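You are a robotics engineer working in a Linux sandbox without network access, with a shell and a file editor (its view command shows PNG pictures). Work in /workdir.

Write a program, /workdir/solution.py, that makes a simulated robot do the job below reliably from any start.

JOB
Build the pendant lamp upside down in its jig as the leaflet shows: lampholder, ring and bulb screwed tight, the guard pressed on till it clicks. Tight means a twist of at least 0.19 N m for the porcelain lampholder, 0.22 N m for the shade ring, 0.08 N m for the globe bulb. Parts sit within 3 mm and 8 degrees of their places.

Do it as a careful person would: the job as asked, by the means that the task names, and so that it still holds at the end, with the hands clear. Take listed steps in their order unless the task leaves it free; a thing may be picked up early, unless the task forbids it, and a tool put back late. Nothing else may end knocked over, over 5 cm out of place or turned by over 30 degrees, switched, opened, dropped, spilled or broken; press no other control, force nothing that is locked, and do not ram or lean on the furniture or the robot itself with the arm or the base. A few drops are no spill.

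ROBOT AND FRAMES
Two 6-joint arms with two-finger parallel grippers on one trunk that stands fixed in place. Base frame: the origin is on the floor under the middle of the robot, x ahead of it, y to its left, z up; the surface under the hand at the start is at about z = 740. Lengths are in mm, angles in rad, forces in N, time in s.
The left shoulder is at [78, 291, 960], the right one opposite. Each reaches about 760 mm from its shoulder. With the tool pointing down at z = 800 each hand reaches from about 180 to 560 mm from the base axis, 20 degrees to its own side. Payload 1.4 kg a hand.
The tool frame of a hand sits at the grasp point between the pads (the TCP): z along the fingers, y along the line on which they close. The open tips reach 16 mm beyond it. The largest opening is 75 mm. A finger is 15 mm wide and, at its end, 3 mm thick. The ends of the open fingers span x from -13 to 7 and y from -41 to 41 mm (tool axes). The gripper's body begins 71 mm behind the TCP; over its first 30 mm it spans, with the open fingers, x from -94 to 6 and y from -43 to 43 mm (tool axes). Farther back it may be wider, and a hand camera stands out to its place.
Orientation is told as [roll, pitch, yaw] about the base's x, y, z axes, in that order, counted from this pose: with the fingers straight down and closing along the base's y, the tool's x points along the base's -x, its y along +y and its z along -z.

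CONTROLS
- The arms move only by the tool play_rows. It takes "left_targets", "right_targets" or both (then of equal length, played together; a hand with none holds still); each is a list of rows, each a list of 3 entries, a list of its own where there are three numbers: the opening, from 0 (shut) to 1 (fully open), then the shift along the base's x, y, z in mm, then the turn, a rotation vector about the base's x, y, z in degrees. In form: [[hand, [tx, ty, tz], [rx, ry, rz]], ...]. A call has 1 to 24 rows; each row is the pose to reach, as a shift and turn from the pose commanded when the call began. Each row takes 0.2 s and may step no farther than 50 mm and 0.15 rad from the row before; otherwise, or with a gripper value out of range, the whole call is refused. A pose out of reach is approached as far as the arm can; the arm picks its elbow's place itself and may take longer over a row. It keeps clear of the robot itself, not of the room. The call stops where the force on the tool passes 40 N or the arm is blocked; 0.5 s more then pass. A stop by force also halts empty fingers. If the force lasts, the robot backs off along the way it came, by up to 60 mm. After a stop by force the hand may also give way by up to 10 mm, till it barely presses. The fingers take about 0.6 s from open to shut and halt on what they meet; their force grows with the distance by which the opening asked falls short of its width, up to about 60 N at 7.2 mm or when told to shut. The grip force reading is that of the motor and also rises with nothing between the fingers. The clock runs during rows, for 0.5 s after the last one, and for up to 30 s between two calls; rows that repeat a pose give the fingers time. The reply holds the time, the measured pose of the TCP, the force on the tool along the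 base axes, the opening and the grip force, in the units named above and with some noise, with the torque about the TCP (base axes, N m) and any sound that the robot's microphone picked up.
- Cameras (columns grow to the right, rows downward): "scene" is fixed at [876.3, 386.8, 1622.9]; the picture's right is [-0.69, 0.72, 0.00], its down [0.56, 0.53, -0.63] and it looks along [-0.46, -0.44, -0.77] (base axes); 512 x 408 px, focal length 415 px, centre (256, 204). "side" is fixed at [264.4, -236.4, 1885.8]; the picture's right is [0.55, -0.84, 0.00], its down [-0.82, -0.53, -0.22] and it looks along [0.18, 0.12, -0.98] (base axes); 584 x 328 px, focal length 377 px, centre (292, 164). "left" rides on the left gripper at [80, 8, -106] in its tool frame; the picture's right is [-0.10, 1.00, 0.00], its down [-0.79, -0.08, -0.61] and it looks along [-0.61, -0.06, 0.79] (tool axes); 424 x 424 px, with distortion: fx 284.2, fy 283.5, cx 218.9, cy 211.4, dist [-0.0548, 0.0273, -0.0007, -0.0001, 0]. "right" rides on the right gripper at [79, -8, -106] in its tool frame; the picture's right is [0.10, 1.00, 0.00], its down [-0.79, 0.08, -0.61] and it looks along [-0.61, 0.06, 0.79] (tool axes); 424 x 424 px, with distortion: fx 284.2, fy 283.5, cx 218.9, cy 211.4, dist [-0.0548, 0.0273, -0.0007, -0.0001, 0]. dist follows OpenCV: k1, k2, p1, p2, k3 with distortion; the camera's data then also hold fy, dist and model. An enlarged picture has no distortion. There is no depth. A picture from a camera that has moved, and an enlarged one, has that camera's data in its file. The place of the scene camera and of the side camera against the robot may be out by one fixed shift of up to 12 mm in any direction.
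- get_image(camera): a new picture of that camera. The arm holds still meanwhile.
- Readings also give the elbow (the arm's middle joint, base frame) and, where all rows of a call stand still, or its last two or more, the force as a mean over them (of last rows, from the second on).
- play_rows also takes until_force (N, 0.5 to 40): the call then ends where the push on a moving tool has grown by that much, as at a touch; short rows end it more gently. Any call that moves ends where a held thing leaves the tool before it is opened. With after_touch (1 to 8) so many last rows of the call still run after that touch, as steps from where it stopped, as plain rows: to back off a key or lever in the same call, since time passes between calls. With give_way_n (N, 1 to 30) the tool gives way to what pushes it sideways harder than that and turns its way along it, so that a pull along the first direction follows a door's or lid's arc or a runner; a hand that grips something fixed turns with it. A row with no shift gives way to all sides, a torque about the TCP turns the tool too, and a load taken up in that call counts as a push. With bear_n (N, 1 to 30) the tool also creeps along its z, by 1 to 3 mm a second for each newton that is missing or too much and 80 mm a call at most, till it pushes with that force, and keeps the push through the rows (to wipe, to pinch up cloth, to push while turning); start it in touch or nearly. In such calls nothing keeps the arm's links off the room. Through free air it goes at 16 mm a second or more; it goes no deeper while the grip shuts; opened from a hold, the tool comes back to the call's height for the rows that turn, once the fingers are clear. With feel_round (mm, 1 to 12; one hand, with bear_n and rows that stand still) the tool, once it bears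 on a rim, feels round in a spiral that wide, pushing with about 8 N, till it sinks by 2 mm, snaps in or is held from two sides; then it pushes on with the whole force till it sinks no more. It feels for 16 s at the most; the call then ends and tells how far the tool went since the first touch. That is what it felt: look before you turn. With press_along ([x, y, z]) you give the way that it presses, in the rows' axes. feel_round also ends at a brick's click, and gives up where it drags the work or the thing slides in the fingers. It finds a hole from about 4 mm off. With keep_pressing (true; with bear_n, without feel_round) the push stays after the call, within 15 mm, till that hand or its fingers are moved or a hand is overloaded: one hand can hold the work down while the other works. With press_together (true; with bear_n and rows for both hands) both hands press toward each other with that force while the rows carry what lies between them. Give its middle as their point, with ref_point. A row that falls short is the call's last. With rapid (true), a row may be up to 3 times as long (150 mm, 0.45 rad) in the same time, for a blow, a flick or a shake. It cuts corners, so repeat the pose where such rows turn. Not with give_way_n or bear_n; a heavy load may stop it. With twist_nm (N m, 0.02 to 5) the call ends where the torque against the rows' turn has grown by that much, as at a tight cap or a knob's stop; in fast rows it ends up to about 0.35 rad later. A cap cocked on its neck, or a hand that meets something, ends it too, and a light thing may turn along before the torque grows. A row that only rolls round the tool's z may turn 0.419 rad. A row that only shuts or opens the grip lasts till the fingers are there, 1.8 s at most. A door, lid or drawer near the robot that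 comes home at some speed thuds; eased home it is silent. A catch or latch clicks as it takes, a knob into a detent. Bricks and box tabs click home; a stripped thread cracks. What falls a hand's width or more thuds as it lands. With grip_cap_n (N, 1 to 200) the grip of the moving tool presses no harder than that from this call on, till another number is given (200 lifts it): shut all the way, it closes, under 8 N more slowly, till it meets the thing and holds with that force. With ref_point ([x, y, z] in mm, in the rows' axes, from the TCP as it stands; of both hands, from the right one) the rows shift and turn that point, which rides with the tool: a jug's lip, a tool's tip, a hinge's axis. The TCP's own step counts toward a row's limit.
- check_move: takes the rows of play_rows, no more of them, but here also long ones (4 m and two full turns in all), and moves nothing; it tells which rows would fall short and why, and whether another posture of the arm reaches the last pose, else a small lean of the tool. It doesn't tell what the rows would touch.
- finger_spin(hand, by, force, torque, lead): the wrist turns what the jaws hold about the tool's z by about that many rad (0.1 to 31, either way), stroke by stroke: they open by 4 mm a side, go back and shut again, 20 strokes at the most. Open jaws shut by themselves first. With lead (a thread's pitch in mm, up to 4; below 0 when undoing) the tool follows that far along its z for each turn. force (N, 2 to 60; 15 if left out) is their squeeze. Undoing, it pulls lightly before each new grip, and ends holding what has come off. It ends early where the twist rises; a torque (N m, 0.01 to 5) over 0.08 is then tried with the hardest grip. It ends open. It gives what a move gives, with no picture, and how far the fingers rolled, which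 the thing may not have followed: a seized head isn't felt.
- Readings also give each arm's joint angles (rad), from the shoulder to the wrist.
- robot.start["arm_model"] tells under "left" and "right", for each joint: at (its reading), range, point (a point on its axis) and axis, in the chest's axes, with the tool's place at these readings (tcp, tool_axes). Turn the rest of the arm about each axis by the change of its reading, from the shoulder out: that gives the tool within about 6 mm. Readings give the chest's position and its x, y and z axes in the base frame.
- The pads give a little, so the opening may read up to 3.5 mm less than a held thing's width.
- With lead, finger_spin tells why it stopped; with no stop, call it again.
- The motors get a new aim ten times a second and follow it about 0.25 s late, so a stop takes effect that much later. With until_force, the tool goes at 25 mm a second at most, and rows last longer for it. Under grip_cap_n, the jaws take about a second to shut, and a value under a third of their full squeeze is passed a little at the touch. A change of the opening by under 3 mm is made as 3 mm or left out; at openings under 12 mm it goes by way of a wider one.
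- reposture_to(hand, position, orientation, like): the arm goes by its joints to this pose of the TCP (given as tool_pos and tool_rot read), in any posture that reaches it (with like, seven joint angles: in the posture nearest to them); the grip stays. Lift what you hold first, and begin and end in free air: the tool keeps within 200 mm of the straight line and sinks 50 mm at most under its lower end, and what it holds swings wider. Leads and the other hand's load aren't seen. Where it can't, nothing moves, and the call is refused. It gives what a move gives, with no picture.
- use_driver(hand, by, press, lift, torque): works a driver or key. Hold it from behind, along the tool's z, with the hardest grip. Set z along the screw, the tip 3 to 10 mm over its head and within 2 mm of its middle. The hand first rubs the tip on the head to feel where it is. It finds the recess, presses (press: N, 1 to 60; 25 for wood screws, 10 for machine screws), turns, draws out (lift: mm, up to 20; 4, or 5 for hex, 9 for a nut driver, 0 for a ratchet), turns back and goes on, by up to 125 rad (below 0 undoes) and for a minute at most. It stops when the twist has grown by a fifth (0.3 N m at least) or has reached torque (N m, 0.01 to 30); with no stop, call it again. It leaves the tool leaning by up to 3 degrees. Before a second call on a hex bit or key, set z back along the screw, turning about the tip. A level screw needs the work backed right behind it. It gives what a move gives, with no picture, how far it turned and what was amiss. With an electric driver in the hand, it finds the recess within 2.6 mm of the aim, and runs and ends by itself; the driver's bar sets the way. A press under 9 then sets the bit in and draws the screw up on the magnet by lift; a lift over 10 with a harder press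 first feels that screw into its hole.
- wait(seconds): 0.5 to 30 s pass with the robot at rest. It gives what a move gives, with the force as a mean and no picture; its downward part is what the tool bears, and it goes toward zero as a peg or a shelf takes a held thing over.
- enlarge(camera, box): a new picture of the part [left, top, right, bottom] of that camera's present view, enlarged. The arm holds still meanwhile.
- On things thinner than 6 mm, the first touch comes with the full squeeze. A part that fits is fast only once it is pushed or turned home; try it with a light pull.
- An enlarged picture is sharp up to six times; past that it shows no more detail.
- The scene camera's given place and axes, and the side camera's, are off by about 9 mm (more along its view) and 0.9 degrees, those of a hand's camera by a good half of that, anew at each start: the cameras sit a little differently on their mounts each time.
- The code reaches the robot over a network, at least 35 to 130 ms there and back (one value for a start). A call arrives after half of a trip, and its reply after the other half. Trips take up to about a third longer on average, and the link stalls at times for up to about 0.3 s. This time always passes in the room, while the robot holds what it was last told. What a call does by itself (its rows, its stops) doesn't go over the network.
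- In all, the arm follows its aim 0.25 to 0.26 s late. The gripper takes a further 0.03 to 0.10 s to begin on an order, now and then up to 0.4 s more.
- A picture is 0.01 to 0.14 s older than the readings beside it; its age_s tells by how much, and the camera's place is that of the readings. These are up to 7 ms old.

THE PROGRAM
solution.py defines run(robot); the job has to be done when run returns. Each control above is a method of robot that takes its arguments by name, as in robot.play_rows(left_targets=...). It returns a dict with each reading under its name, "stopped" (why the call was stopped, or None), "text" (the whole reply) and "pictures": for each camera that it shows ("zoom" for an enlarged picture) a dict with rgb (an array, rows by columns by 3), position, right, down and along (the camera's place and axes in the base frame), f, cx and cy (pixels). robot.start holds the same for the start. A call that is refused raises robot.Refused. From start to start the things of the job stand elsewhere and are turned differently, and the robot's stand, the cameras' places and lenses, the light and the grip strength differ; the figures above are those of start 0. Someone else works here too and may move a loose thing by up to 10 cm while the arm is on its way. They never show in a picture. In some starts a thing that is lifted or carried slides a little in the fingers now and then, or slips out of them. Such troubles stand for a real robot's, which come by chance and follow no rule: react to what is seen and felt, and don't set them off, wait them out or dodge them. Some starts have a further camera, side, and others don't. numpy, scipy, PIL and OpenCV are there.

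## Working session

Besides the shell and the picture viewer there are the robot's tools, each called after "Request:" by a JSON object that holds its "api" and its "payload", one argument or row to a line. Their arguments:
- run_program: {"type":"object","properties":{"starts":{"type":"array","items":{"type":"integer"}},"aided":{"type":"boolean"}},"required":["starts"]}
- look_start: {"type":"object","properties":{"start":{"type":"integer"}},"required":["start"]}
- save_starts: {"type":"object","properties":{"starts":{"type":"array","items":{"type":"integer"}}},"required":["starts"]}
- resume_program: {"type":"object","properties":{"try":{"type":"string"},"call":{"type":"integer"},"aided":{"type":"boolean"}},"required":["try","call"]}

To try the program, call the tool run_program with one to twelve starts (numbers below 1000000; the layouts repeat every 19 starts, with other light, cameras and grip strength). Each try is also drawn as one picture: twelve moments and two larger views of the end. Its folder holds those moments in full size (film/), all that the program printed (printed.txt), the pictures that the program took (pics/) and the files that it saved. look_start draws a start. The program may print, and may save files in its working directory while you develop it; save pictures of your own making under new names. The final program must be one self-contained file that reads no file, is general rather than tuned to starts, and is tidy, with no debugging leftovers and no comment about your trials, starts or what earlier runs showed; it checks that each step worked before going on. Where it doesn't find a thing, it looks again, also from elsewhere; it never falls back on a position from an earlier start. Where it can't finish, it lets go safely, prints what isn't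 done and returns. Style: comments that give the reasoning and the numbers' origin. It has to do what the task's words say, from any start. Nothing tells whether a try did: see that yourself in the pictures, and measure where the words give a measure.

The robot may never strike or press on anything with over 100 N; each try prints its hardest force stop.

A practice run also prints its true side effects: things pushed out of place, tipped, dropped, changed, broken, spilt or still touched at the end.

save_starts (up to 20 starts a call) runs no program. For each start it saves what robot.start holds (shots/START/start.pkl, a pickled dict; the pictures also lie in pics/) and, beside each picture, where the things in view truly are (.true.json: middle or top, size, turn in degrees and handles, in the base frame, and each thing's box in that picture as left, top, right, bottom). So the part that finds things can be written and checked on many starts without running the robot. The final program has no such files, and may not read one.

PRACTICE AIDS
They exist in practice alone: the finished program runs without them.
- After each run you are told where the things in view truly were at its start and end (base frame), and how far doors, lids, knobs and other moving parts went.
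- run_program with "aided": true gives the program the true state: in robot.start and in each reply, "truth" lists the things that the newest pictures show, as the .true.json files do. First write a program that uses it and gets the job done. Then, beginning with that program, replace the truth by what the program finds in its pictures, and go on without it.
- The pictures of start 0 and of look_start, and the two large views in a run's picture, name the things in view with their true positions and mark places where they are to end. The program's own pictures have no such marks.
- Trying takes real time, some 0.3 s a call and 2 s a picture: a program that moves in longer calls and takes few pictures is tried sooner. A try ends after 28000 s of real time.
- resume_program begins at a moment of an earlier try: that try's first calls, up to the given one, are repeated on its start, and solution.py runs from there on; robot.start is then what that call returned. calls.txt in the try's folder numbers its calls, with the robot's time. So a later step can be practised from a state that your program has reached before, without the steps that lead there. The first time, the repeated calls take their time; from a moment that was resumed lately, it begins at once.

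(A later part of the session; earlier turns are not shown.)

```bash
cd /workdir; cat src/30_vision.py src/40_arm.py
```

```text
# ---------------------------------------------------------------------------
# Pictures: fitting a solid's outline to the edges in them
# ---------------------------------------------------------------------------

class View:
    """An enlarged (so undistorted) picture that an arm took at joint angles q, with a mask
    of what the robot's own fingers leave free."""

    def __init__(self, picture, arm, q):
        self.rgb = picture["rgb"]
        self.f = picture["f"]
        self.centre = np.array([picture["cx"], picture["cy"]]) - 0.5
        self.arm, self.q, self.camera = arm, q, arm.camera(q)
        self.free = np.zeros(self.rgb.shape[:2], np.uint8)
        self.free[3:-3, 3:-3] = 1

    @cached_property
    def slopes(self):
        """How the colour changes to the right and downward. Steps in hue count more than
        steps in brightness, which shadows make too."""
        mix = np.array([[0.33, 0.33, 0.33], [1.2, -1.2, 0], [0, 1.2, -1.2]], np.float32)
        blurred = cv2.GaussianBlur(np.float32(self.rgb), (0, 0), 0.9) @ mix.T
        level = cv2.GaussianBlur(blurred[..., 0], (0, 0), 8)[..., None] + 25
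        return [cv2.Sobel(blurred, cv2.CV_32F, *way) / (8 * level) for way in ((1, 0), (0, 1))]

    @cached_property
    def tone(self):
        red, green, blue = cv2.split(np.log(cv2.GaussianBlur(np.float32(self.rgb), (0, 0), 0.7) + 8))
        return cv2.merge([red - green, blue - green, (red + green + blue) / 3])

    def project(self, points):
        c = self.camera.into(points)
        return c[..., :2] / np.maximum(c[..., 2:], 1.0) * self.f + self.centre

    def scale_at(self, point):
        """Pixels per millimetre at a point."""
        return self.f / max(self.camera.into(point)[2], 1.0)

    def hide(self, points):
        """Mask the convex hull of points."""
        hull = cv2.convexHull(np.clip(self.project(points), -4000, 4000).astype(np.int32))
        cv2.fillConvexPoly(self.free, hull, 0)

    def is_free(self, uv):
        return sample(self.free, uv, cv2.INTER_NEAREST) > 0

    def shows(self, colour):
        low, high = np.array(COLOURS[colour]) + self.arm.wood
        return np.all((self.tone > low) & (self.tone < high), -1).astype(np.float32)

    @cached_property
    def edge_maps(self):
        """For eight directions, at half size, how much each place looks like an edge
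        (0 to 1). What is hidden counts a little, as it speaks neither for nor against."""
        maps, (du, dv) = [], self.slopes
        for nu, nv, _ in circle(1, 0, 16)[:8].astype(np.float32):
            step = norm(du * nu + dv * nv, axis=-1) - norm(du * nv - dv * nu, axis=-1)
            step = cv2.dilate(np.maximum(step, 0), np.ones((3, 3)))
            merit = np.where(self.free, step ** 2 / (step ** 2 + (1.5 * EDGE) ** 2), 0.2)
            maps.append(cv2.GaussianBlur(merit[::2, ::2], (0, 0), 0.7))
        return maps

    def edge_strength(self, uv, normal):
        """How sharply the colour steps along the normals, less its step across them."""
        du, dv = (sample(slope, uv) for slope in self.slopes)
        nu, nv = normal[..., :1], normal[..., 1:]
        return np.maximum(norm(du * nu + dv * nv, axis=-1) - norm(du * nv - dv * nu, axis=-1), 0)


def sample(image, uv, mode=cv2.INTER_LINEAR):
    """The image's values at the pixels uv; zero outside it."""
    grid = np.asarray(uv, np.float32).reshape(len(uv), -1, 2)
    values = cv2.remap(image, grid[..., 0], grid[..., 1], mode)
    return values.reshape(np.shape(uv)[:-1] + image.shape[2:])


def outline(view, solid, pose, others=()):
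    """The solid's edge points that the view can show, about one in every four pixels,
    their normals in the picture, and whether each has the solid itself behind it.
    others are (solid, pose) pairs that may hide it."""
    points, along = solid.edges(pose.into(view.camera.p))
    points, along = pose.out(points), along @ pose.R.T
    uv = view.project(points)
    keep = np.unique(np.floor(uv / 4) @ [1, 4096], return_index=True)[1]
    points, along = points[keep], along[keep]
    steps = np.r_[1.5:30:1.5, 30:200:2.5]
    rays = unit(view.camera.p - points)[:, None] * steps[:, None]
    # A ray starts on the surface; farther on, a near miss counts as a hit, so that the
    # steps can't jump a thin wall.
    limit = np.where(steps < 16, -0.3, 0.4)
    seen = np.all(solid.distance(pose.into(points[:, None] + rays)) > limit, 1)
    for other, place in others:
        seen &= other.distance(place.into(points[:, None] + rays)).min(1) > 0.7
    points, along, rays = points[seen], along[seen], rays[seen]
    plane = np.cross(along, points - view.camera.p) @ view.camera.R
    return points, unit(plane[:, :2]), np.any(solid.distance(pose.into(points[:, None] - rays)) < limit, 1)


# A colour step of 1.5 % of the brightness per pixel is about what wood grain and noise
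# reach; a part's edge is several times stronger.
EDGE = 0.015


def slide(view, solid, pose, slack, others):
    """Shift a solid, by up to slack mm along x, y and z, so that its outline lies on the
    most edges. Returns about which share of it does, and the pose."""
    points, normals, inner = outline(view, solid, pose, others)
    if len(points) < 10:
        return 0, pose
    middle, weights = points.mean(0), np.where(inner, 0.5, 1)
    scale = view.scale_at(middle)
    reach = min(int(max(slack) * scale / 2) + 1, 100)
    bins = np.round(np.arctan2(normals[:, 1], normals[:, 0]) / np.pi * 8).astype(int) % 8
    uv = np.round(view.project(points) / 2).astype(int)
    usable = np.all((uv > -reach) & (uv < len(view.free) // 2 + reach), 1)
    votes = np.zeros((2 * reach + 1, 2 * reach + 1), np.float32)
    for b in set(bins):
        merit, these = np.pad(view.edge_maps[b], 2 * reach, constant_values=0.2), usable & (bins == b)
        for (u, v), weight in zip(uv[these] + reach, weights[these].tolist()):
            votes += weight * merit[v:v + 2 * reach + 1, u:u + 2 * reach + 1]
    v, u = np.unravel_index(votes.argmax(), votes.shape)
    shift = view.camera.R[:, :2] @ (np.array([u, v]) - reach) * 2 / scale
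    # Go along the line of sight to where the slack allows the solid best.
    ray = unit(middle + shift - view.camera.p)
    shift -= ray * np.sum(ray * shift / np.square(slack)) / np.sum(np.square(ray / slack))
    return votes.max() / (weights[usable].sum() + 10), pose.shifted(shift)


def match_edges(view, points, normals, spread):
    """For each outline point, the offset (pixels) of the likeliest edge along its
    normal, and that edge's strength (zero where the point is masked or finds none)."""
    reach = int(2.5 * spread) + 2
    offsets = np.arange(-reach, reach + 0.1, 0.5)
    uv = view.project(points)[:, None] + normals[:, None] * offsets[:, None]
    side = np.c_[-normals[:, 1], normals[:, 0]][:, None]
    strength = np.mean([view.edge_strength(uv + k * side, normals[:, None]) for k in (-1.5, 0, 1.5)], 0)
    strength = ndimage.gaussian_filter1d(strength, 1.0, axis=1)
    left, mid, right = strength[:, :-2], strength[:, 1:-1], strength[:, 2:]
    peak = (mid >= left) & (mid > right) & view.is_free(uv)[:, 1:-1]
    merit = peak * mid / (mid + 3 * EDGE) * np.exp(-0.5 * (offsets[1:-1] / spread) ** 2)
    pick = np.arange(len(points)), merit.argmax(1)
    fraction = (left[pick] - right[pick]) / np.minimum(left[pick] - 2 * mid[pick] + right[pick], -1e-9) / 2
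    return offsets[1:-1][pick[1]] + 0.5 * np.clip(fraction, -1, 1), mid[pick] * peak[pick]


Fit = namedtuple("Fit", "pose support count covariance")


def fit_pose(view, solid, pose, slack, others):
    """Move a solid from a guessed pose till its outline lies on the picture's edges.

    slack: how far the guess may be off, as shifts along (mm) and turns about (degrees)
    the frame's x, y and z. The support of the result is the share of its outline that
    lies on an edge.
    """
    slack, moved = np.array(slack, float) * [1, 1, 1, RAD, RAD, RAD], np.zeros(6)
    for spread in (8, 6, 5, 4, 3, 2.5, 2, 1.5, 1.5):
        points, normals, inner = outline(view, solid, pose, others)
        free = view.is_free(view.project(points)) if len(points) else []
        points, normals, inner = points[free], normals[free], inner[free]
        if len(points) < 10:
            return Fit(pose, 0, 0, None)
        offset, strength = match_edges(view, points, normals, spread)
        c, pivot = view.camera.into(points), pose.out(UP * solid.height / 2)
        push = view.f / c[:, 2:] * np.c_[normals, -(normals * c[:, :2]).sum(1) / c[:, 2]] @ view.camera.R.T
        jacobian = np.c_[push, np.cross(points - pivot, push)]
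        # Neighbouring points err alike, so six of them count as one reading to a pixel.
        weight = strength ** 2 / (strength ** 2 + EDGE ** 2) / (1 + (2 * offset / spread) ** 2) / 6
        covariance = np.linalg.inv(np.diag(1 / slack ** 2) + jacobian.T @ (jacobian * weight[:, None]))
        step = covariance @ (jacobian.T @ (weight * offset) - moved / slack ** 2)
        moved += step
        pose = pose.turned(rot_of(step[3:]), pivot).shifted(step[:3])
    hit = (strength > EDGE) & (np.abs(offset) < max(1.5, 0.45 * view.scale_at(pivot)))
    # An inner edge may have like colours on both sides, so a miss there says little.
    count = np.where(inner & ~hit, 0.35, 1).sum()
    return Fit(pose, hit.sum() / count, count, covariance)


# ---------------------------------------------------------------------------
# Maps of the table's colours, for finding where to look closer
# ---------------------------------------------------------------------------

CELL = 3.0
# All of the table that either hand can reach.
MAP = np.stack([*np.meshgrid(np.arange(-90, 930, CELL), np.arange(-900, 900, CELL), indexing="ij")], -1) @ np.eye(2, 3) + UP * TABLE


def wood_tone(views):
    """The table's tone. Most of what is reddish or yellowish is wood, and the table is
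    the brighter part of it; the floor is darker."""
    tones = np.vstack([view.tone[view.free > 0][::7] for view in views])
    tones = tones[tones[:, 0] - tones[:, 1] > 0.15]
    return np.median(tones[tones[:, 2] > np.percentile(tones[:, 2], 45)], 0)


def lay_flat(view, colour, ground):
    """Where on a map the view shows a colour, and where it sees at all."""
    uv = view.project(ground)
    free = view.is_free(uv).astype(np.float32)
    return sample(view.shows(colour), uv) * free, free


def round_mean(image, radius):
    reach = int(radius / CELL) + 2
    kernel = np.maximum(1 - np.abs(np.hypot(*np.mgrid[-reach:reach + 1, -reach:reach + 1]) - radius / CELL), 0)
    return cv2.filter2D(image, -1, kernel / kernel.sum())


def likely_spots(views, patch, count, ground=MAP):
    """The places on the ground that look most like a patch, as (likeness, point)."""
    flat = [lay_flat(view, patch.colour, ground + UP * patch.height) for view in views]
    shown, free = np.sum(flat, 0)
    share = [round_mean(shown, r) / (round_mean(free, r) + 0.25) for r in (patch.radius, *patch.clear)]
    likeness = cv2.GaussianBlur(share[0] - np.max(share[1:], 0), (0, 0), 0.7)
    spots = []
    while len(spots) < count and likeness.max() > 0.12:
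        spot = ground[np.unravel_index(likeness.argmax(), likeness.shape)]
        spots.append((likeness.max(), spot))
        likeness[norm((ground - spot)[..., :2], axis=-1) < max(patch.radius, 35)] = 0
    return spots

# ---------------------------------------------------------------------------
# One arm: its true pose from its readings, its moves and its camera
# ---------------------------------------------------------------------------

OPEN = 75.0  # the largest opening

# The gripper as balls (x, y, z, radius) in the tool frame, measured in pictures of it.
# A finger's y counts from its inner face.
FINGER_END = np.array([(5.5, 1.5, 14.5, 1.5), (-2.5, 1.5, 14.5, 1.5), (4.5, 2.5, 6, 2.5), (-10, 2.5, 5, 2.5),
                       (3, 4, -8, 4), (-9, 4, -8, 4), (-21, 4, -8, 4)])
FINGER_ROOT = np.array([(0, 7, -24, 7), (-18, 7, -24, 7), (-37, 7, -26, 7), (-4, 12, -45, 11), (-26, 12, -45, 11),
                        (-48, 12, -43, 11), (-68, 12, -48, 11), (-85, 12, -53, 11)])
PALM = np.array([(x, y, -67, 13) for x in (-83, -57, -31, -6) for y in (-29, 0, 29)])
BEHIND = np.array([(-44, 0, -100, 30), (-44, 0, -140, 30), (-85, 0, -90, 14),
                   (20, 0, -113, 8), (50, 0, -113, 8), (81, 0, -114, 19)])
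# The wrist's motors in the wrist's frame, and the forearm in the elbow's.
WRIST_BALLS = np.array([(0, 0, 0, 45), (0, 0, 74, 40), (-70, 0, 74, 40)])
FOREARM_BALLS = np.array([(-60, 0, 100, 38), (-60, 0, 170, 38)])
ALL_WAYS = unit(np.array(list(product((-1.0, 0.0, 1.0), repeat=3))))


def finger(balls, opening, side):
    return (balls + [0, opening / 2, 0, 0]) * [1, side, 1, 1]


def camera_pose(picture):
    axes = np.c_[picture["right"], picture["down"], picture["along"]]
    return Pose(picture["position"], Rotation.from_matrix(axes).as_matrix())


class Setback(Exception):
    """A step didn't go as planned."""


class Unseen(Setback):
    """A held part doesn't show where it should."""


class Arm:
    """Joint angles q are always those of the readings; poses are always true ones.

    errors turns the one into the other. It holds the offsets of the six joints, the
    shift (3) and tilt (2) of the arm's stand, and the shift (3) and turn (3) of the
    camera on its mount.
    """

    def __init__(self, robot, name):
        self.robot, self.name, self.reply = robot, name, robot.start
        self.base = robot.start["chest position"] + np.array(robot.start["arm_model"][name]["point"][0]) * [1, 1, 0]
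        self.outward = np.sign(self.base[1])
        picture = robot.start["pictures"][name]
        self.mount = self.pose_as_read().inv() * camera_pose(picture).shifted(-self.base)
        self.lens = {key: picture[key] for key in ("f", "cx", "cy")}
        self.size = len(picture["rgb"])
        self.errors = np.zeros(17)
        self.wood = None     # the table's tone in its camera
        self.opening = OPEN  # as ordered; 0 while it grips
        self.held = None     # the thing in the fingers
        self.hold = None     # its pose in the tool's frame
        self.gripped = 0     # the width at which the fingers took it
        self.heard = ""

    def reads(self, what):
        return np.array(self.reply[f"{self.name}_{what}"])

    def pose_as_read(self):
        return Pose(self.reads("tool_pos") - self.base, Rotation.from_euler("xyz", self.reads("tool_rot")).as_matrix() @ DOWN)

    @property
    def q(self):
        return joints(self.pose_as_read())

    @property
    def tool(self):
        return self.frames(self.q)[2]

    def stand(self):
        return Pose(self.base + self.errors[6:9], rot_x(self.errors[9]) @ rot_y(self.errors[10]))

    def frames(self, q):
        stand = self.stand()
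        return [stand * frame for frame in links(q + self.errors[:6])]

    def solve(self, tool):
        return joints(self.stand().inv() * tool) - self.errors[:6]

    def eye(self):
        """The camera's pose in the tool's frame."""
        return self.mount * Pose(self.errors[11:14], rot_of(self.errors[14:]))

    def camera(self, q):
        return self.frames(q)[2] * self.eye()

    def posture(self, pan, radius, height, pitch):
        """Joint angles with the arm swung outward by pan and the fingers pitched outward."""
        turn = rot_z(pan * RAD * self.outward)
        return joints(Pose(turn @ [radius, 0, height - self.base[2]], turn @ rot_y(-pitch * RAD) @ DOWN))

    def range_of(self, point):
        return norm((point - self.base)[..., :2], axis=-1)

    def leeway(self, q):
        """How far (rad) the joints are from their limits, both as read and in truth. The
        arm may swing 65 degrees toward the other one, which is parked beyond that."""
        both = np.stack([q, q + self.errors[:6]])
        return np.minimum(np.minimum(both - LOW, HIGH - both).min((0, -1)), 65 * RAD + q[..., 0] * self.outward)

    def balls(self, q, opening):
        """Centres and radii of the balls that stand for the hand and forearm. The radii hold
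        a margin, which shrinks toward the fingertips; those may just touch a thing."""
        hand = np.vstack([finger(balls, 0, side) for side in (-1, 1) for balls in (FINGER_END, FINGER_ROOT)] + [PALM, BEHIND])
        sides = np.repeat([-1, 1, 0], [len(FINGER_END) + len(FINGER_ROOT)] * 2 + [len(PALM) + len(BEHIND)])
        elbow, wrist, tool = self.frames(q)
        spread = np.multiply.outer(opening / 2, sides)[..., None] * tool.R[..., None, :, 1]
        centres = [tool.out(hand[:, :3]) + spread, wrist.out(WRIST_BALLS[:, :3]), elbow.out(FOREARM_BALLS[:, :3])]
        radii = np.r_[hand[:, 3] + np.minimum(-hand[:, 2] / 20, 5), WRIST_BALLS[:, 3] + 8, FOREARM_BALLS[:, 3] + 8]
        return np.concatenate(centres, -2), radii

    def play(self, path, **how):
        """Play joint angles as rows. Rows count from the commanded pose, which the tool
        trails a little, so counting from the pose as read takes out the last call's lag."""
        here, poses = self.pose_as_read(), links(np.array(path))[2]
        turns = np.degrees(vector_of(poses.R @ here.R.T))
        rows = [[self.opening / OPEN, shift.tolist(), turn.tolist()] for shift, turn in zip(poses.p - here.p, turns)]
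        try:
            self.reply = self.robot.play_rows(**{self.name + "_targets": rows}, **how)
        except self.robot.Refused as refusal:
            raise Setback(f"a move was refused ({refusal})") from refusal
        self.heard += self.reply.get("heard") or ""
        debug("play", self)
        if self.held:
            self.held.pose = self.tool * self.hold
            if "left the tool" in (self.reply["stopped"] or "") or self.reads("width") < 0.5 * self.gripped:
                debug("DROP", self.held.kind, self.held.middle)
                kind, self.held = self.held.kind, None
                raise Setback(f"the {kind} has slipped out of the fingers")
        return self.reply["stopped"]

    def follow(self, corners):
        """Go through free air along straight lines in joint space, and come to rest."""
        corners = np.vstack([self.q, corners])
        fine = np.vstack([np.linspace(a, b, 200) for a, b in zip(corners, corners[1:])])
        tool = links(fine)[2]
        turn = norm(np.diff(tool.R, axis=0), axis=(1, 2)) / np.sqrt(2)
        # A row may step 50 mm and 0.15 rad; these steps leave room for the lag. A load goes
        # more gently, so that it doesn't swing in the fingers, or fly far if it slips.
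        step = 18 if self.held else 32
        rows = np.r_[0, np.cumsum(np.maximum(norm(np.diff(tool.p, axis=0), axis=1) / step, turn / 0.11))]
        n = int(rows[-1]) + 2
        path = fine[np.searchsorted(rows, np.linspace(0, rows[-1], n + 1)[1:] - 1e-9)]
        for part in np.array_split(path, n // 22 + 1):
            stopped = self.play(np.vstack([part, part[-1:], part[-1:]]))
            if stopped or norm(self.pose_as_read().p - links(part[-1])[2].p) > 12:
                raise Setback(f"the {self.name} arm was held up on its way")

    def glide(self, goal, step=12.0, rest=2, **how):
        """Take the tool straight to a pose, in rows of a few mm or a third as many degrees."""
        here = self.tool
        n = int(max(norm(goal.p - here.p), 3 * norm(vector_of(goal.R @ here.R.T)) / RAD) / step) + 1
        n = min(n, 24 - rest)
        return self.play(self.solve(here.toward(goal, np.minimum(np.arange(1, n + rest + 1) / n, 1))), **how)

    def set_jaws(self, opening, force=60):
        """Open to a width, or with opening 0 grip with a force. Returns the width reached."""
        self.opening = min(opening, OPEN)
        self.play([self.q] * 4, grip_cap_n=force)
        return float(self.reads("width"))

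    def look(self, point=None, radius=None):
        """A View of a ball about a point, or of all that the camera sees."""
        box = np.array([0, 0, self.size, self.size], float)
        if point is not None:
            c = self.camera(self.q).into(point)
            depth = max(c[2], 50)
            middle = c[:2] / depth * self.lens["f"] + [self.lens["cx"], self.lens["cy"]]
            half = np.clip(radius * norm(c) / depth ** 2 * self.lens["f"], self.size / 10, self.size / 2)
            middle = np.clip(middle, half, self.size - half)
            box = np.r_[middle - half, middle + half]
        picture = self.robot.enlarge(camera=self.name, box=np.round(box).tolist())["pictures"]["zoom"]
        q = joints((camera_pose(picture) * self.mount.inv()).shifted(-self.base))
        view = View(picture, self, q)
        # The mask needs a wider margin as long as the camera's mount is unknown.
        tool, margin = self.frames(q)[2], 1.5 if self.errors.any() else 5.0
        pieces = [PALM * [1, 4, 1, 1]]  # the fingers' racks stand out sideways
        for side in (-1, 1):
            end, root = (finger(balls, self.reads("width"), side) for balls in (FINGER_END, FINGER_ROOT))
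            pieces += [end, np.vstack([end[-3:], root, root[3:] - [0, 0, 18, 0]])]
        for balls in pieces:
            skin = balls[:, None, :3] + (balls[:, None, 3:] + margin) * ALL_WAYS
            view.hide(tool.out(skin.reshape(-1, 3)))
        return view
```

```bash
cd /workdir; cat src/50_bench.py src/60_finding.py
```

```text
# ---------------------------------------------------------------------------
# The bench: what stands where, and how a hand gets past it
# ---------------------------------------------------------------------------

# Postures as Arm.posture takes them. Parked, a hand is clear of all that the other can
# reach. The high postures, over any part of the table, are what routes lift toward.
PARKED = (55, 260, 1020, 8)
HIGH_POSTURES = ((300, 1030, 12), (420, 1050, 25), (540, 1020, 40))


def shortest_way(corners, tolls, is_clear, longest=np.inf):
    """The cheapest way from the first corner to the second over any of the others, in legs up
    to some length, or None. Legs are checked only as they come up, since that is slow."""
    keep = np.r_[True, True, is_clear(corners[2:])]
    corners, tolls, checked = corners[keep], tolls[keep], set()
    lengths = norm(corners[:, None] - corners, axis=-1)
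    costs = np.where(lengths < longest, (lengths + 0.02) * (tolls[:, None] + tolls), np.inf)
    while len(checked) < 600:
        following, way = dijkstra(costs, indices=1, return_predecessors=True)[1], [0]
        if following[0] < 0:
            break
        while way[-1] != 1:
            way.append(following[way[-1]])
        for a, b in set(zip(way, way[1:])) - checked:
            checked.add((a, b))
            if not is_clear(np.linspace(corners[a], corners[b], int(lengths[a, b] / 0.03) + 2)).all():
                costs[a, b] = costs[b, a] = np.inf
                break
        else:
            return corners[way[1:]]
    return None


class Bench:
    def __init__(self, robot):
        self.chance = np.random.default_rng(0)
        self.arms = [Arm(robot, "left"), Arm(robot, "right")]
        # The beam that carries the arms overhangs the table in places.
        self.things = [Thing("beam", Pose([40, 0, 803]), box(244, 864, 59))]
        self.things += [Thing("shoulder", Pose(arm.base - UP * 100), Turned([(0, 0), (55, 0), (55, 150), (0, 150)]))
                        for arm in self.arms]
        # Till the table has been looked over, the hands stay above the tallest part.
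        self.floor = TABLE + 100
        self.table = None  # its outline, as far as that is known

    def all_of(self, kind):
        return [thing for thing in self.things if thing.kind == kind]

    def gap(self, points, skip=()):
        """Each point's distance from the nearest thing."""
        gap = np.full(points.shape[:-1], np.inf)
        for thing in self.things:
            if thing not in skip:
                near = np.abs(points - thing.middle).max(-1) < thing.size + Turned.PAD
                distance = thing.bulk.distance(thing.pose.into(points[near]))
                gap[near] = np.minimum(gap[near], np.where(distance < Turned.PAD - 1, distance, np.inf))
        return gap

    def clearance(self, arm, q, opening=None, skip=(), floor_weight=1.0):
        """The least gap round the arm at each q. Without an opening it is taken as it
        is now, with what it holds."""
        centres, radii = arm.balls(q, arm.reads("width") if opening is None else opening)
        if arm.held and opening is None:
            load = (arm.frames(q)[2] * arm.hold).out(arm.held.bulk.skin)
            centres, radii = np.concatenate([centres, load], -2), np.r_[radii, np.zeros(load.shape[-2])]
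            skip = (*skip, arm.held)
        return np.minimum(self.gap(centres, skip) - radii, (centres[..., 2] - radii - self.floor) * floor_weight).min(-1)

    def low_corners(self, arm, ends):
        """Postures for carrying a load, on and beside the direct way, and a toll for each. A
        load that slips tumbles the farther the higher it was, and is lost beside the table."""
        line = arm.frames(np.linspace(*ends, int(norm(ends[1] - ends[0]) / 0.25) + 3))[2]
        bottom = (line * arm.hold).out(arm.held.bulk.skin)[..., 2].min(-1, keepdims=True)
        side = unit(np.cross(UP, line.p[-1] - line.p[0]))
        corners = np.vstack([arm.solve(line.shifted(UP * (TABLE + height - bottom) + side * offset))
                             for height in (35, 60, 95, 135, 180, 230) for offset in (0, -60, 60, -120, 120)])
        corners = np.vstack([ends, corners[arm.leeway(corners) > 0.05]])
        load = (arm.frames(corners)[2] * arm.hold).out(arm.held.bulk.skin)
        beyond = np.maximum(self.table.distance(load.mean(-2)), 0)
        return corners, (load[..., 2].min(-1) - TABLE + 30 + 3 * beyond) ** 2

    def route(self, arm, goal):
        """Corners of a short way to the joint angles goal. Away from its ends it keeps 25 mm
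        from all things. An empty hand stays 100 mm over the table, above any thing that has
        been moved unseen; a load is carried low if it can be."""
        ends = np.array([arm.q, goal])
        clearance = partial(self.clearance, arm, floor_weight=0.8 if arm.held else 0.25)
        room, places = clearance(ends), arm.frames(ends)[2].p

        def is_clear(path, widen=0.15):
            away = norm(arm.frames(path)[2].p[:, None] - places, axis=-1)
            return clearance(path) > np.minimum((room + widen * away).min(1), 25) - 2

        if arm.held:
            way = shortest_way(*self.low_corners(arm, ends), is_clear, longest=0.55)
            if way is not None:
                return way
            debug("no low way")
        tops = [(q, np.r_[q[0], arm.posture(0, *high)[1:5], q[5]]) for q in ends for high in HIGH_POSTURES]
        corners = np.vstack([ends] + [q + part * (top - q) for q, top in tops for part in (0.2, 0.4, 0.7, 1.0)])
        for widen in (0.15, 0.1, 0.05, 0.0):
            way = shortest_way(corners, np.ones(len(corners)), partial(is_clear, widen=widen))
            if way is not None:
                return way
            # Lifting won't do, so also try postures round about the ends.
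            more = ends.repeat(40, 0) + self.chance.normal(0, 0.25, (80, 6))
            corners = np.vstack([corners, more[arm.leeway(more) > 0.05]])
        raise Setback(f"the {arm.name} arm has no clear way")

    def park(self, arm):
        goal = arm.posture(*PARKED)
        if np.abs(arm.q - goal).max() > 0.05:
            arm.follow(self.route(arm, goal))

    def go(self, arm, goal):
        for other in self.arms:
            if other is not arm:
                self.park(other)
        arm.follow(self.route(arm, goal))

    def viewpoints(self, arm, point, distance, skip=(), leans=(15, 30, 45)):
        """Joint angles at which the camera has a clear sight of a point, the handiest first.

        The picture is free of the fingers about a line 19 degrees off the tool's z.
        """
        lean, heading, roll, far = np.array(list(product(leans, range(0, 360, 20), range(0, 360, 20), (1, 1.3, 1.7)))).T
        R = rot_z(heading * RAD) @ rot_y(-lean * RAD) @ DOWN @ rot_z(roll * RAD)
        eye = Pose(point - R[..., 2] * (distance * far)[:, None], R)
        q = arm.solve(eye * Pose(arm.eye().p, rot_y(-19 * RAD)).inv())
        cost = 4 * far + np.abs(lean - 30) / 20 + np.abs(q[:, 4:]).sum(1) - 3 * np.minimum(arm.leeway(q), 0.4)
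        cost += self.chance.uniform(0, 0.7, len(cost))  # so that a second look differs from the first
        ok = np.nonzero(arm.leeway(q) > 0.05)[0]
        ok = ok[np.argsort(cost[ok])]
        ok = ok[self.clearance(arm, q[ok]) > 20]
        sight = np.linspace(eye.p[ok], point, 12, axis=1)[:, :10]
        return q[ok[self.gap(sight, skip).min(1) > 20]]

# ---------------------------------------------------------------------------
# Finding the things, and learning from them how the arms' readings err
# ---------------------------------------------------------------------------

# Three bands of postures, whose pictures together cover an arm's whole reach.
NEAR, MID, FAR = (230, 1000, -3), (350, 1020, 8), (420, 1050, 26)
SWEEP = ((95, NEAR), (55, MID), (40, FAR), (0, FAR), (-40, FAR), (-48, MID), (-35, NEAR), (3, MID), (33, NEAR))

# How large Arm.errors may be. The sheet gives 2 to 6 degrees at the tool, which come
# mostly from the wrist, and some 5 mm and half a degree for the camera's mount.
ERROR_SIZES = np.r_[np.array([1, 1, 1, 3, 3, 4]) * RAD, 8, 8, 6, 0.4 * RAD, 0.4 * RAD, 3, 3, 5, np.full(3, 0.6 * RAD)]

# A right outline lies on edges nearly all round, a wrong one on about half at the most.
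GOOD = 0.72

Sighting = namedtuple("Sighting", "arm q thing pose weight")


def guesses(kind, spot, tumbled=False):
    """The poses that a thing may have where its colour shows. A part that has tumbled may
    also lean on something, at any angle."""
    if kind == "jig":
        return [Pose(spot).spun(a) for a in range(0, 180, 15)]
    if kind == "block":  # the spot is one of its holes
        return [Pose(spot).spun(a) * Pose([50, 0, 0]) for a in range(0, 360, 12)]
    leans = LEANS.get(kind, (0,))
    if tumbled:
        leans += tuple(range(10, 170 if kind in LEANS else 50 if kind in ("shade", "guard") else 100, 13))
    poses = [resting(kind, spot, lean, heading) for lean in leans
             for heading in np.linspace(0, 360, int(24 * np.sin(lean * RAD)) + 1, endpoint=False)]
    return poses + [Pose(spot + UP * 5)] * (kind == "bulb")  # it may stand in the block


def has_colour(view, thing, pose):
    patch = PATCHES[thing.kind]
    points = circle(patch.radius, patch.height, 40)
    if thing.kind == "block":
        points = np.vstack([points + [x, 0, 0] for x in (-50, 50)])
    if thing.kind == "bulb":
        points += UP * 30
    uv = view.project(pose.out(points))
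    free = view.is_free(uv)
    return free.any() and sample(view.shows(patch.colour), uv)[free].mean() > 0.25


class Scout(Bench):
    def __init__(self, robot):
        super().__init__(robot)
        self.overview, self.sightings = [], []
        self.jig = self.builder = self.helper = None

    def ready_arms(self, point):
        """The calibrated arms, the nearest to a point first."""
        return sorted((arm for arm in self.arms if arm.errors.any()), key=lambda arm: arm.range_of(point))

    def sweep(self, arm, offset=0):
        views = []
        for pan, band in SWEEP:
            self.go(arm, arm.posture(pan + offset, *band))
            views.append(arm.look())
        self.overview = [view for view in self.overview if view.arm is not arm] + views
        arm.wood = wood_tone(views)

    def best_fit(self, view, thing, poses, within, lean=3, depth=None, by_colour=True):
        """The best fit of a thing in a view, from guesses that are off by up to some mm and
        some degrees of lean. A depth (mm) says that its height is known that well."""
        others = [(t.shape, t.pose) for t in self.things if t is not thing and t.kind != "leaflet"
                  and norm(t.middle - poses[0].p) < t.size + thing.size + 120]
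        if thing.kind == "block":  # the bulb may stand in it
            view.free[cv2.dilate(view.shows("white"), np.ones((7, 7))) > 0] = 0
        slack = [within, within, depth or 3 + within / 4, lean, lean, 10]
        best = Fit(None, 0, 0, None)
        # Where the lean is hardly known, a second round starts from about the first one's best.
        for _ in range(2 if lean > 7 else 1):
            starts = sorted((slide(view, thing.shape, pose, slack[:3], others) for pose in poses), key=lambda s: -s[0])
            for _, pose in starts[:16]:
                fit = fit_pose(view, thing.shape, pose, slack, others)
                if fit.support > best.support and fit.count > 40 and (not by_colour or has_colour(view, thing, fit.pose)):
                    best = fit
                if best.support > 0.93:
                    break
            if not 0.4 < best.support < 0.85:
                break
            poses = best.pose.tilts((8, 16), best.pose.out(UP * thing.shape.height / 2))
        if best.support > 0.5 and not depth:
            best = fit_pose(view, thing.shape, best.pose, [5, 5, 5, lean, lean, 5], others)
        debug("fit", view, thing, best, others)
        return best

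    def fit(self, *args, **how):
        """As best_fit, but None if that is poor."""
        best = self.best_fit(*args, **how)
        return best if best.support > GOOD else None

    def inspect(self, thing, poses, within, arms=None, tries=2, lean=3):
        """Look for a thing from near, from more than one side if need be, and note its pose."""
        point = poses[0].out(UP * thing.shape.height / 2)
        skip = [t for t in self.things if norm(t.middle - point) < t.size or t is thing]
        for arm in arms or self.ready_arms(point):
            places = self.viewpoints(arm, point, 140 + 1.4 * thing.size, skip)
            for _ in range(tries):
                if not len(places):
                    break
                self.go(arm, places[0])
                view = arm.look(point, 1.1 * thing.size + within)
                fit = self.fit(view, thing, poses, within, lean)
                if fit:
                    thing.pose = fit.pose
                    return view, fit
                places = places[norm(arm.camera(places).p - view.camera.p, axis=1) > 100]
            if len(places):
                break
        return None

    def search(self, kind, spots, within=25, arms=None, tumbled=False):
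        """Inspect spots till one holds a thing of this kind that isn't known yet."""
        for spot in spots:
            thing = Thing(kind, Pose(spot))
            seen = self.inspect(thing, guesses(kind, spot, tumbled), within, arms, lean=8 if tumbled else 3)
            if seen and not any(norm(t.middle - thing.middle) < 22 for t in self.coloured_like(kind)):
                self.things.append(thing)
                if kind not in ("jig", "block"):
                    thing.pose = settled(kind, thing.pose)
                if self.floor > TABLE:  # nothing has been touched yet, so it stands on the table
                    self.learn_from(thing, *seen)
                return thing
        return None

    def coloured_like(self, kind):
        return [t for t in self.things if t.kind in PATCHES and PATCHES[t.kind].colour == PATCHES[kind].colour]

    def spots(self, kind, views=None, grounds=(MAP,), count=6):
        """Where a kind of thing may be, the likeliest first; last come the places where the
        robot or a known thing would account for its colour. The leaflet is left out."""
        views = views or [view for view in self.overview if view.arm.errors.any()]
        ranked, spots = [], []
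        for ground in grounds:
            for likeness, spot in likely_spots(views, PATCHES[kind], count, ground):
                leaflet, beam = (min([t.shape.distance(t.pose.into([max(spot[0], 40), spot[1], TABLE + 90]))
                                      for t in self.all_of(fence)], default=np.inf) for fence in ("leaflet", "beam"))
                claimed = any(norm((t.middle - spot)[:2]) < t.shape.radius + 8 for t in self.coloured_like(kind))
                # The beam is as black as the cup, and from above it hides the ground somewhat beyond it.
                if leaflet > 5 and (beam > 50 or kind != "cup"):
                    ranked.append((claimed + 0.5 * (beam < 0) - likeness, spot))
        for _, spot in sorted(ranked, key=lambda s: s[0]):
            if all(norm(spot - other) > 20 for other in spots):
                spots.append(spot)
        return spots[:count]

    def learn_from(self, thing, view, fit):
        """Add a sighting of a thing that stands upright on the table, and adjust to it."""
        if thing.kind == "bulb" or thing.pose.axis[2] < 0.98:
            return
        # Beside the fit's own scatter: the joints' play, and a depth that is judged by size.
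        depth = 0.005 * (thing.middle - view.camera.p)
        scatter = fit.covariance + np.diag([0.4, 0.4, 0.4, 0.3 * RAD, 0.3 * RAD, 0.3 * RAD]) ** 2
        scatter[:3, :3] += np.outer(depth, depth)
        weight = np.linalg.inv(np.linalg.cholesky(scatter))
        self.sightings.append(Sighting(view.arm, view.q, thing, view.camera.inv() * fit.pose, weight))
        self.adjust()

    def adjust(self):
        """Find the arms' errors and the things' places that explain all sightings best."""
        things = list({s.thing: None for s in self.sightings})
        groups = [(arm, [s for s in self.sightings if s.arm is arm]) for arm in self.arms]
        groups = [(arm, np.array([s.q for s in own]), [things.index(s.thing) for s in own],
                   Pose([s.pose.p for s in own], [s.pose.R for s in own]), np.array([s.weight for s in own]))
                  for arm, own in groups if own]
        middles, n = np.array([UP * t.shape.height / 2 for t in things]), 17 * len(groups)

        def places(x):
            x, y, heading = x[n:].reshape(-1, 3).T
            return Pose(np.c_[x, y, np.full(len(x), TABLE)], rot_z(heading / 100))

        def misfit(x):
            misses = [x[:n]]
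            for (arm, q, which, seen, weight), errors in zip(groups, x[:n].reshape(-1, 17)):
                arm.errors = errors * ERROR_SIZES
                found, place = arm.camera(q) * seen, places(x)[which]
                miss = np.c_[found.p + rotate(found.R, middles[which]) - place.p - middles[which],
                             vector_of(found.R @ place.inv().R)]
                misses.append(rotate(weight, miss).ravel())
            return np.concatenate(misses)

        x = np.concatenate([group[0].errors / ERROR_SIZES for group in groups]
                           + [[*t.pose.p[:2], 100 * np.arctan2(t.pose.R[1, 0], t.pose.R[0, 0])] for t in things])
        x = least_squares(misfit, x, loss="soft_l1", f_scale=2.0, ftol=1e-4).x
        debug("adjust", self, misfit(x)[n:])
        misfit(x)
        for thing, pose in zip(things, places(x)):
            thing.pose = pose
        for view in self.overview:
            view.camera = view.arm.camera(view.q)

    def calibrate(self, arm, thing):
        """Look at a thing in ten postures that differ as much as they can."""
        used = [s.q for s in self.sightings if s.arm is arm] or [arm.q]
        for _ in range(16):
            if sum(s.arm is arm and s.thing is thing for s in self.sightings) >= 10:
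                return
            places = np.vstack([self.viewpoints(arm, thing.middle, 200, [thing], [lean]) for lean in (10, 25, 38, 50)])
            places = places[arm.range_of(arm.frames(places)[2].p) < arm.range_of(thing.middle) + 40]
            used.append(places[norm((places[:, None] - used) * [2, 1, 1, 1.5, 1.5, 0.6], axis=-1).min(1).argmax()])
            self.go(arm, used[-1])
            within = (65, 50, 40, 30, 20)[min(sum(s.arm is arm for s in self.sightings), 4)]
            view = arm.look(thing.middle, thing.size + within)
            poses = [thing.pose.spun(a).shifted(UP * z) for z in (0, -15, 15) for a in (0, -5, 5)]
            fit = self.fit(view, thing, poses, within, lean=5)
            if fit:
                self.learn_from(thing, view, fit)
        raise Setback(f"the {arm.name} camera doesn't see the {thing.kind} well enough")

    def mark_leaflet(self):
        """Fence off the leaflet: the large white area nearest the jig that isn't the shade.
        Laid flat, it covers the table from its foot on, away from the cameras."""
        shown, free = np.zeros((2,) + MAP.shape[:2])
        shades = likely_spots([view for view in self.overview if view.arm.errors.any()], PATCHES["shade"], 1)
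        for view in self.overview:
            if view.arm.errors.any():
                white, seen = lay_flat(view, "white", MAP)
                at_rim = MAP + (view.camera.p - MAP) * SHAPES["shade"].height / (view.camera.p[2] - TABLE)
                for _, spot in shades:
                    white *= norm((at_rim - spot)[..., :2], axis=-1) > 125
                shown, free = shown + white, free + seen
        white = cv2.morphologyEx(np.uint8(shown > 0.5 * free), cv2.MORPH_CLOSE, np.ones((7, 7)))
        labels, n = ndimage.label(cv2.morphologyEx(white, cv2.MORPH_OPEN, np.ones((9, 9))))
        areas = [MAP[labels == k] for k in range(1, n + 1) if np.sum(labels == k) * CELL ** 2 > 15000]
        if areas:
            area = min(areas, key=lambda a: norm(a - self.jig.middle, axis=1).min())
            hull = cv2.convexHull((area - area.mean(0))[:, :2].astype(np.float32))
            fence = Thing("leaflet", Pose(area.mean(0)), Prism(cv2.approxPolyDP(hull, 6, True)[:, 0], 0, 280))
            self.things = [t for t in self.things if t.kind != "leaflet"] + [fence]

    def look_over(self):
        """Find everything, and calibrate one arm on the jig and the other on the block."""
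        for offset in (0, 18):
            for arm in self.arms:
                self.sweep(arm, offset)
            # The views don't agree yet, so each is searched on its own.
            spots = [spot for view in self.overview for spot in likely_spots([view], PATCHES["jig"], 1)]
            for _, spot in sorted(spots, key=lambda s: -s[0])[:5]:
                self.builder, self.helper = sorted(self.arms, key=lambda arm: arm.range_of(spot))
                self.jig = self.search("jig", [spot], 70, [self.builder])
                if self.jig:
                    break
            if self.jig:
                break
        else:
            raise Setback("the jig isn't to be seen")
        self.calibrate(self.builder, self.jig)
        self.mark_leaflet()
        block = self.search("block", self.spots("block"))
        self.calibrate(self.helper, block or self.jig)
        self.mark_leaflet()
        missing = ["shade", "guard", "cup", "bulb", "lampholder", "ring", "gasket", "gasket"]
        for offset in (None, 18, -10):
            if missing and offset:
                for arm in self.arms:
                    self.sweep(arm, offset)
            missing = [kind for kind in missing if not self.search(kind, self.spots(kind))]
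        self.floor = TABLE
        self.mark_table()

    def mark_table(self):
        """The table is square to the jig, and reaches at least as far as the things on it."""
        points = [t.middle for t in self.things if t.kind in PATCHES]
        for leaflet in self.all_of("leaflet"):
            foot = leaflet.pose.out(polygon_edges(leaflet.shape.corners)[0])
            points.append(foot[norm(foot - self.jig.middle, axis=1).argmin()])
        points = self.jig.pose.into(points)
        low, high = points.min(0), points.max(0)
        self.table = Prism(self.jig.pose.out([low, [high[0], low[1], 0], high, [low[0], high[1], 0]]), 0, 2 * TABLE)

    def relief(self):
        """The map, raised on to the things that a part may have fallen on."""
        ground = MAP.copy()
        for thing in self.all_of("jig") + self.all_of("block") + self.all_of("shade"):
            near = norm((MAP - thing.middle)[..., :2], axis=-1) < thing.size
            columns = MAP[near][:, None] + np.outer(np.arange(0, 200, 1.5), UP)
            inside = thing.shape.distance(thing.pose.into(columns)) < 0.5
            ground[near, 2] = np.maximum(ground[near, 2], (columns[..., 2] * inside).max(1))
        return ground

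    def looks(self, near):
        """Sets of views that get ever wider: from two sides of a point, then of everything."""
        point = np.r_[near[:2], TABLE + 20]
        for arm in self.ready_arms(point)[:1]:
            places = self.viewpoints(arm, point, 330, self.things)
            for _ in range(2):
                if len(places):
                    self.go(arm, places[0])
                    view = arm.look()
                    places = places[norm(arm.camera(places).p - view.camera.p, axis=1) > 150]
                    yield [view]
        offset = self.chance.uniform(-10, 18)
        for arm in self.arms:
            self.sweep(arm, offset)
        yield self.overview

    def find(self, kind, near):
        """Look for a part that has fallen or has been moved from near a point."""
        grounds = self.relief(), MAP
        for views in self.looks(near):
            spots = self.spots(kind, views, grounds, 2 if len(views) == 1 else 5)
            thing = self.search(kind, spots, tumbled=True)
            if thing:
                return thing
        # A white part doesn't stand out from the inside of the shade.
        insides = [shade.pose.out(UP * 5) for shade in self.all_of("shade") if PATCHES[kind].colour == "white"]
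        thing = self.search(kind, insides, 60, tumbled=True)
        if thing:
            return thing
        raise Setback(f"the {kind} isn't to be seen")
```

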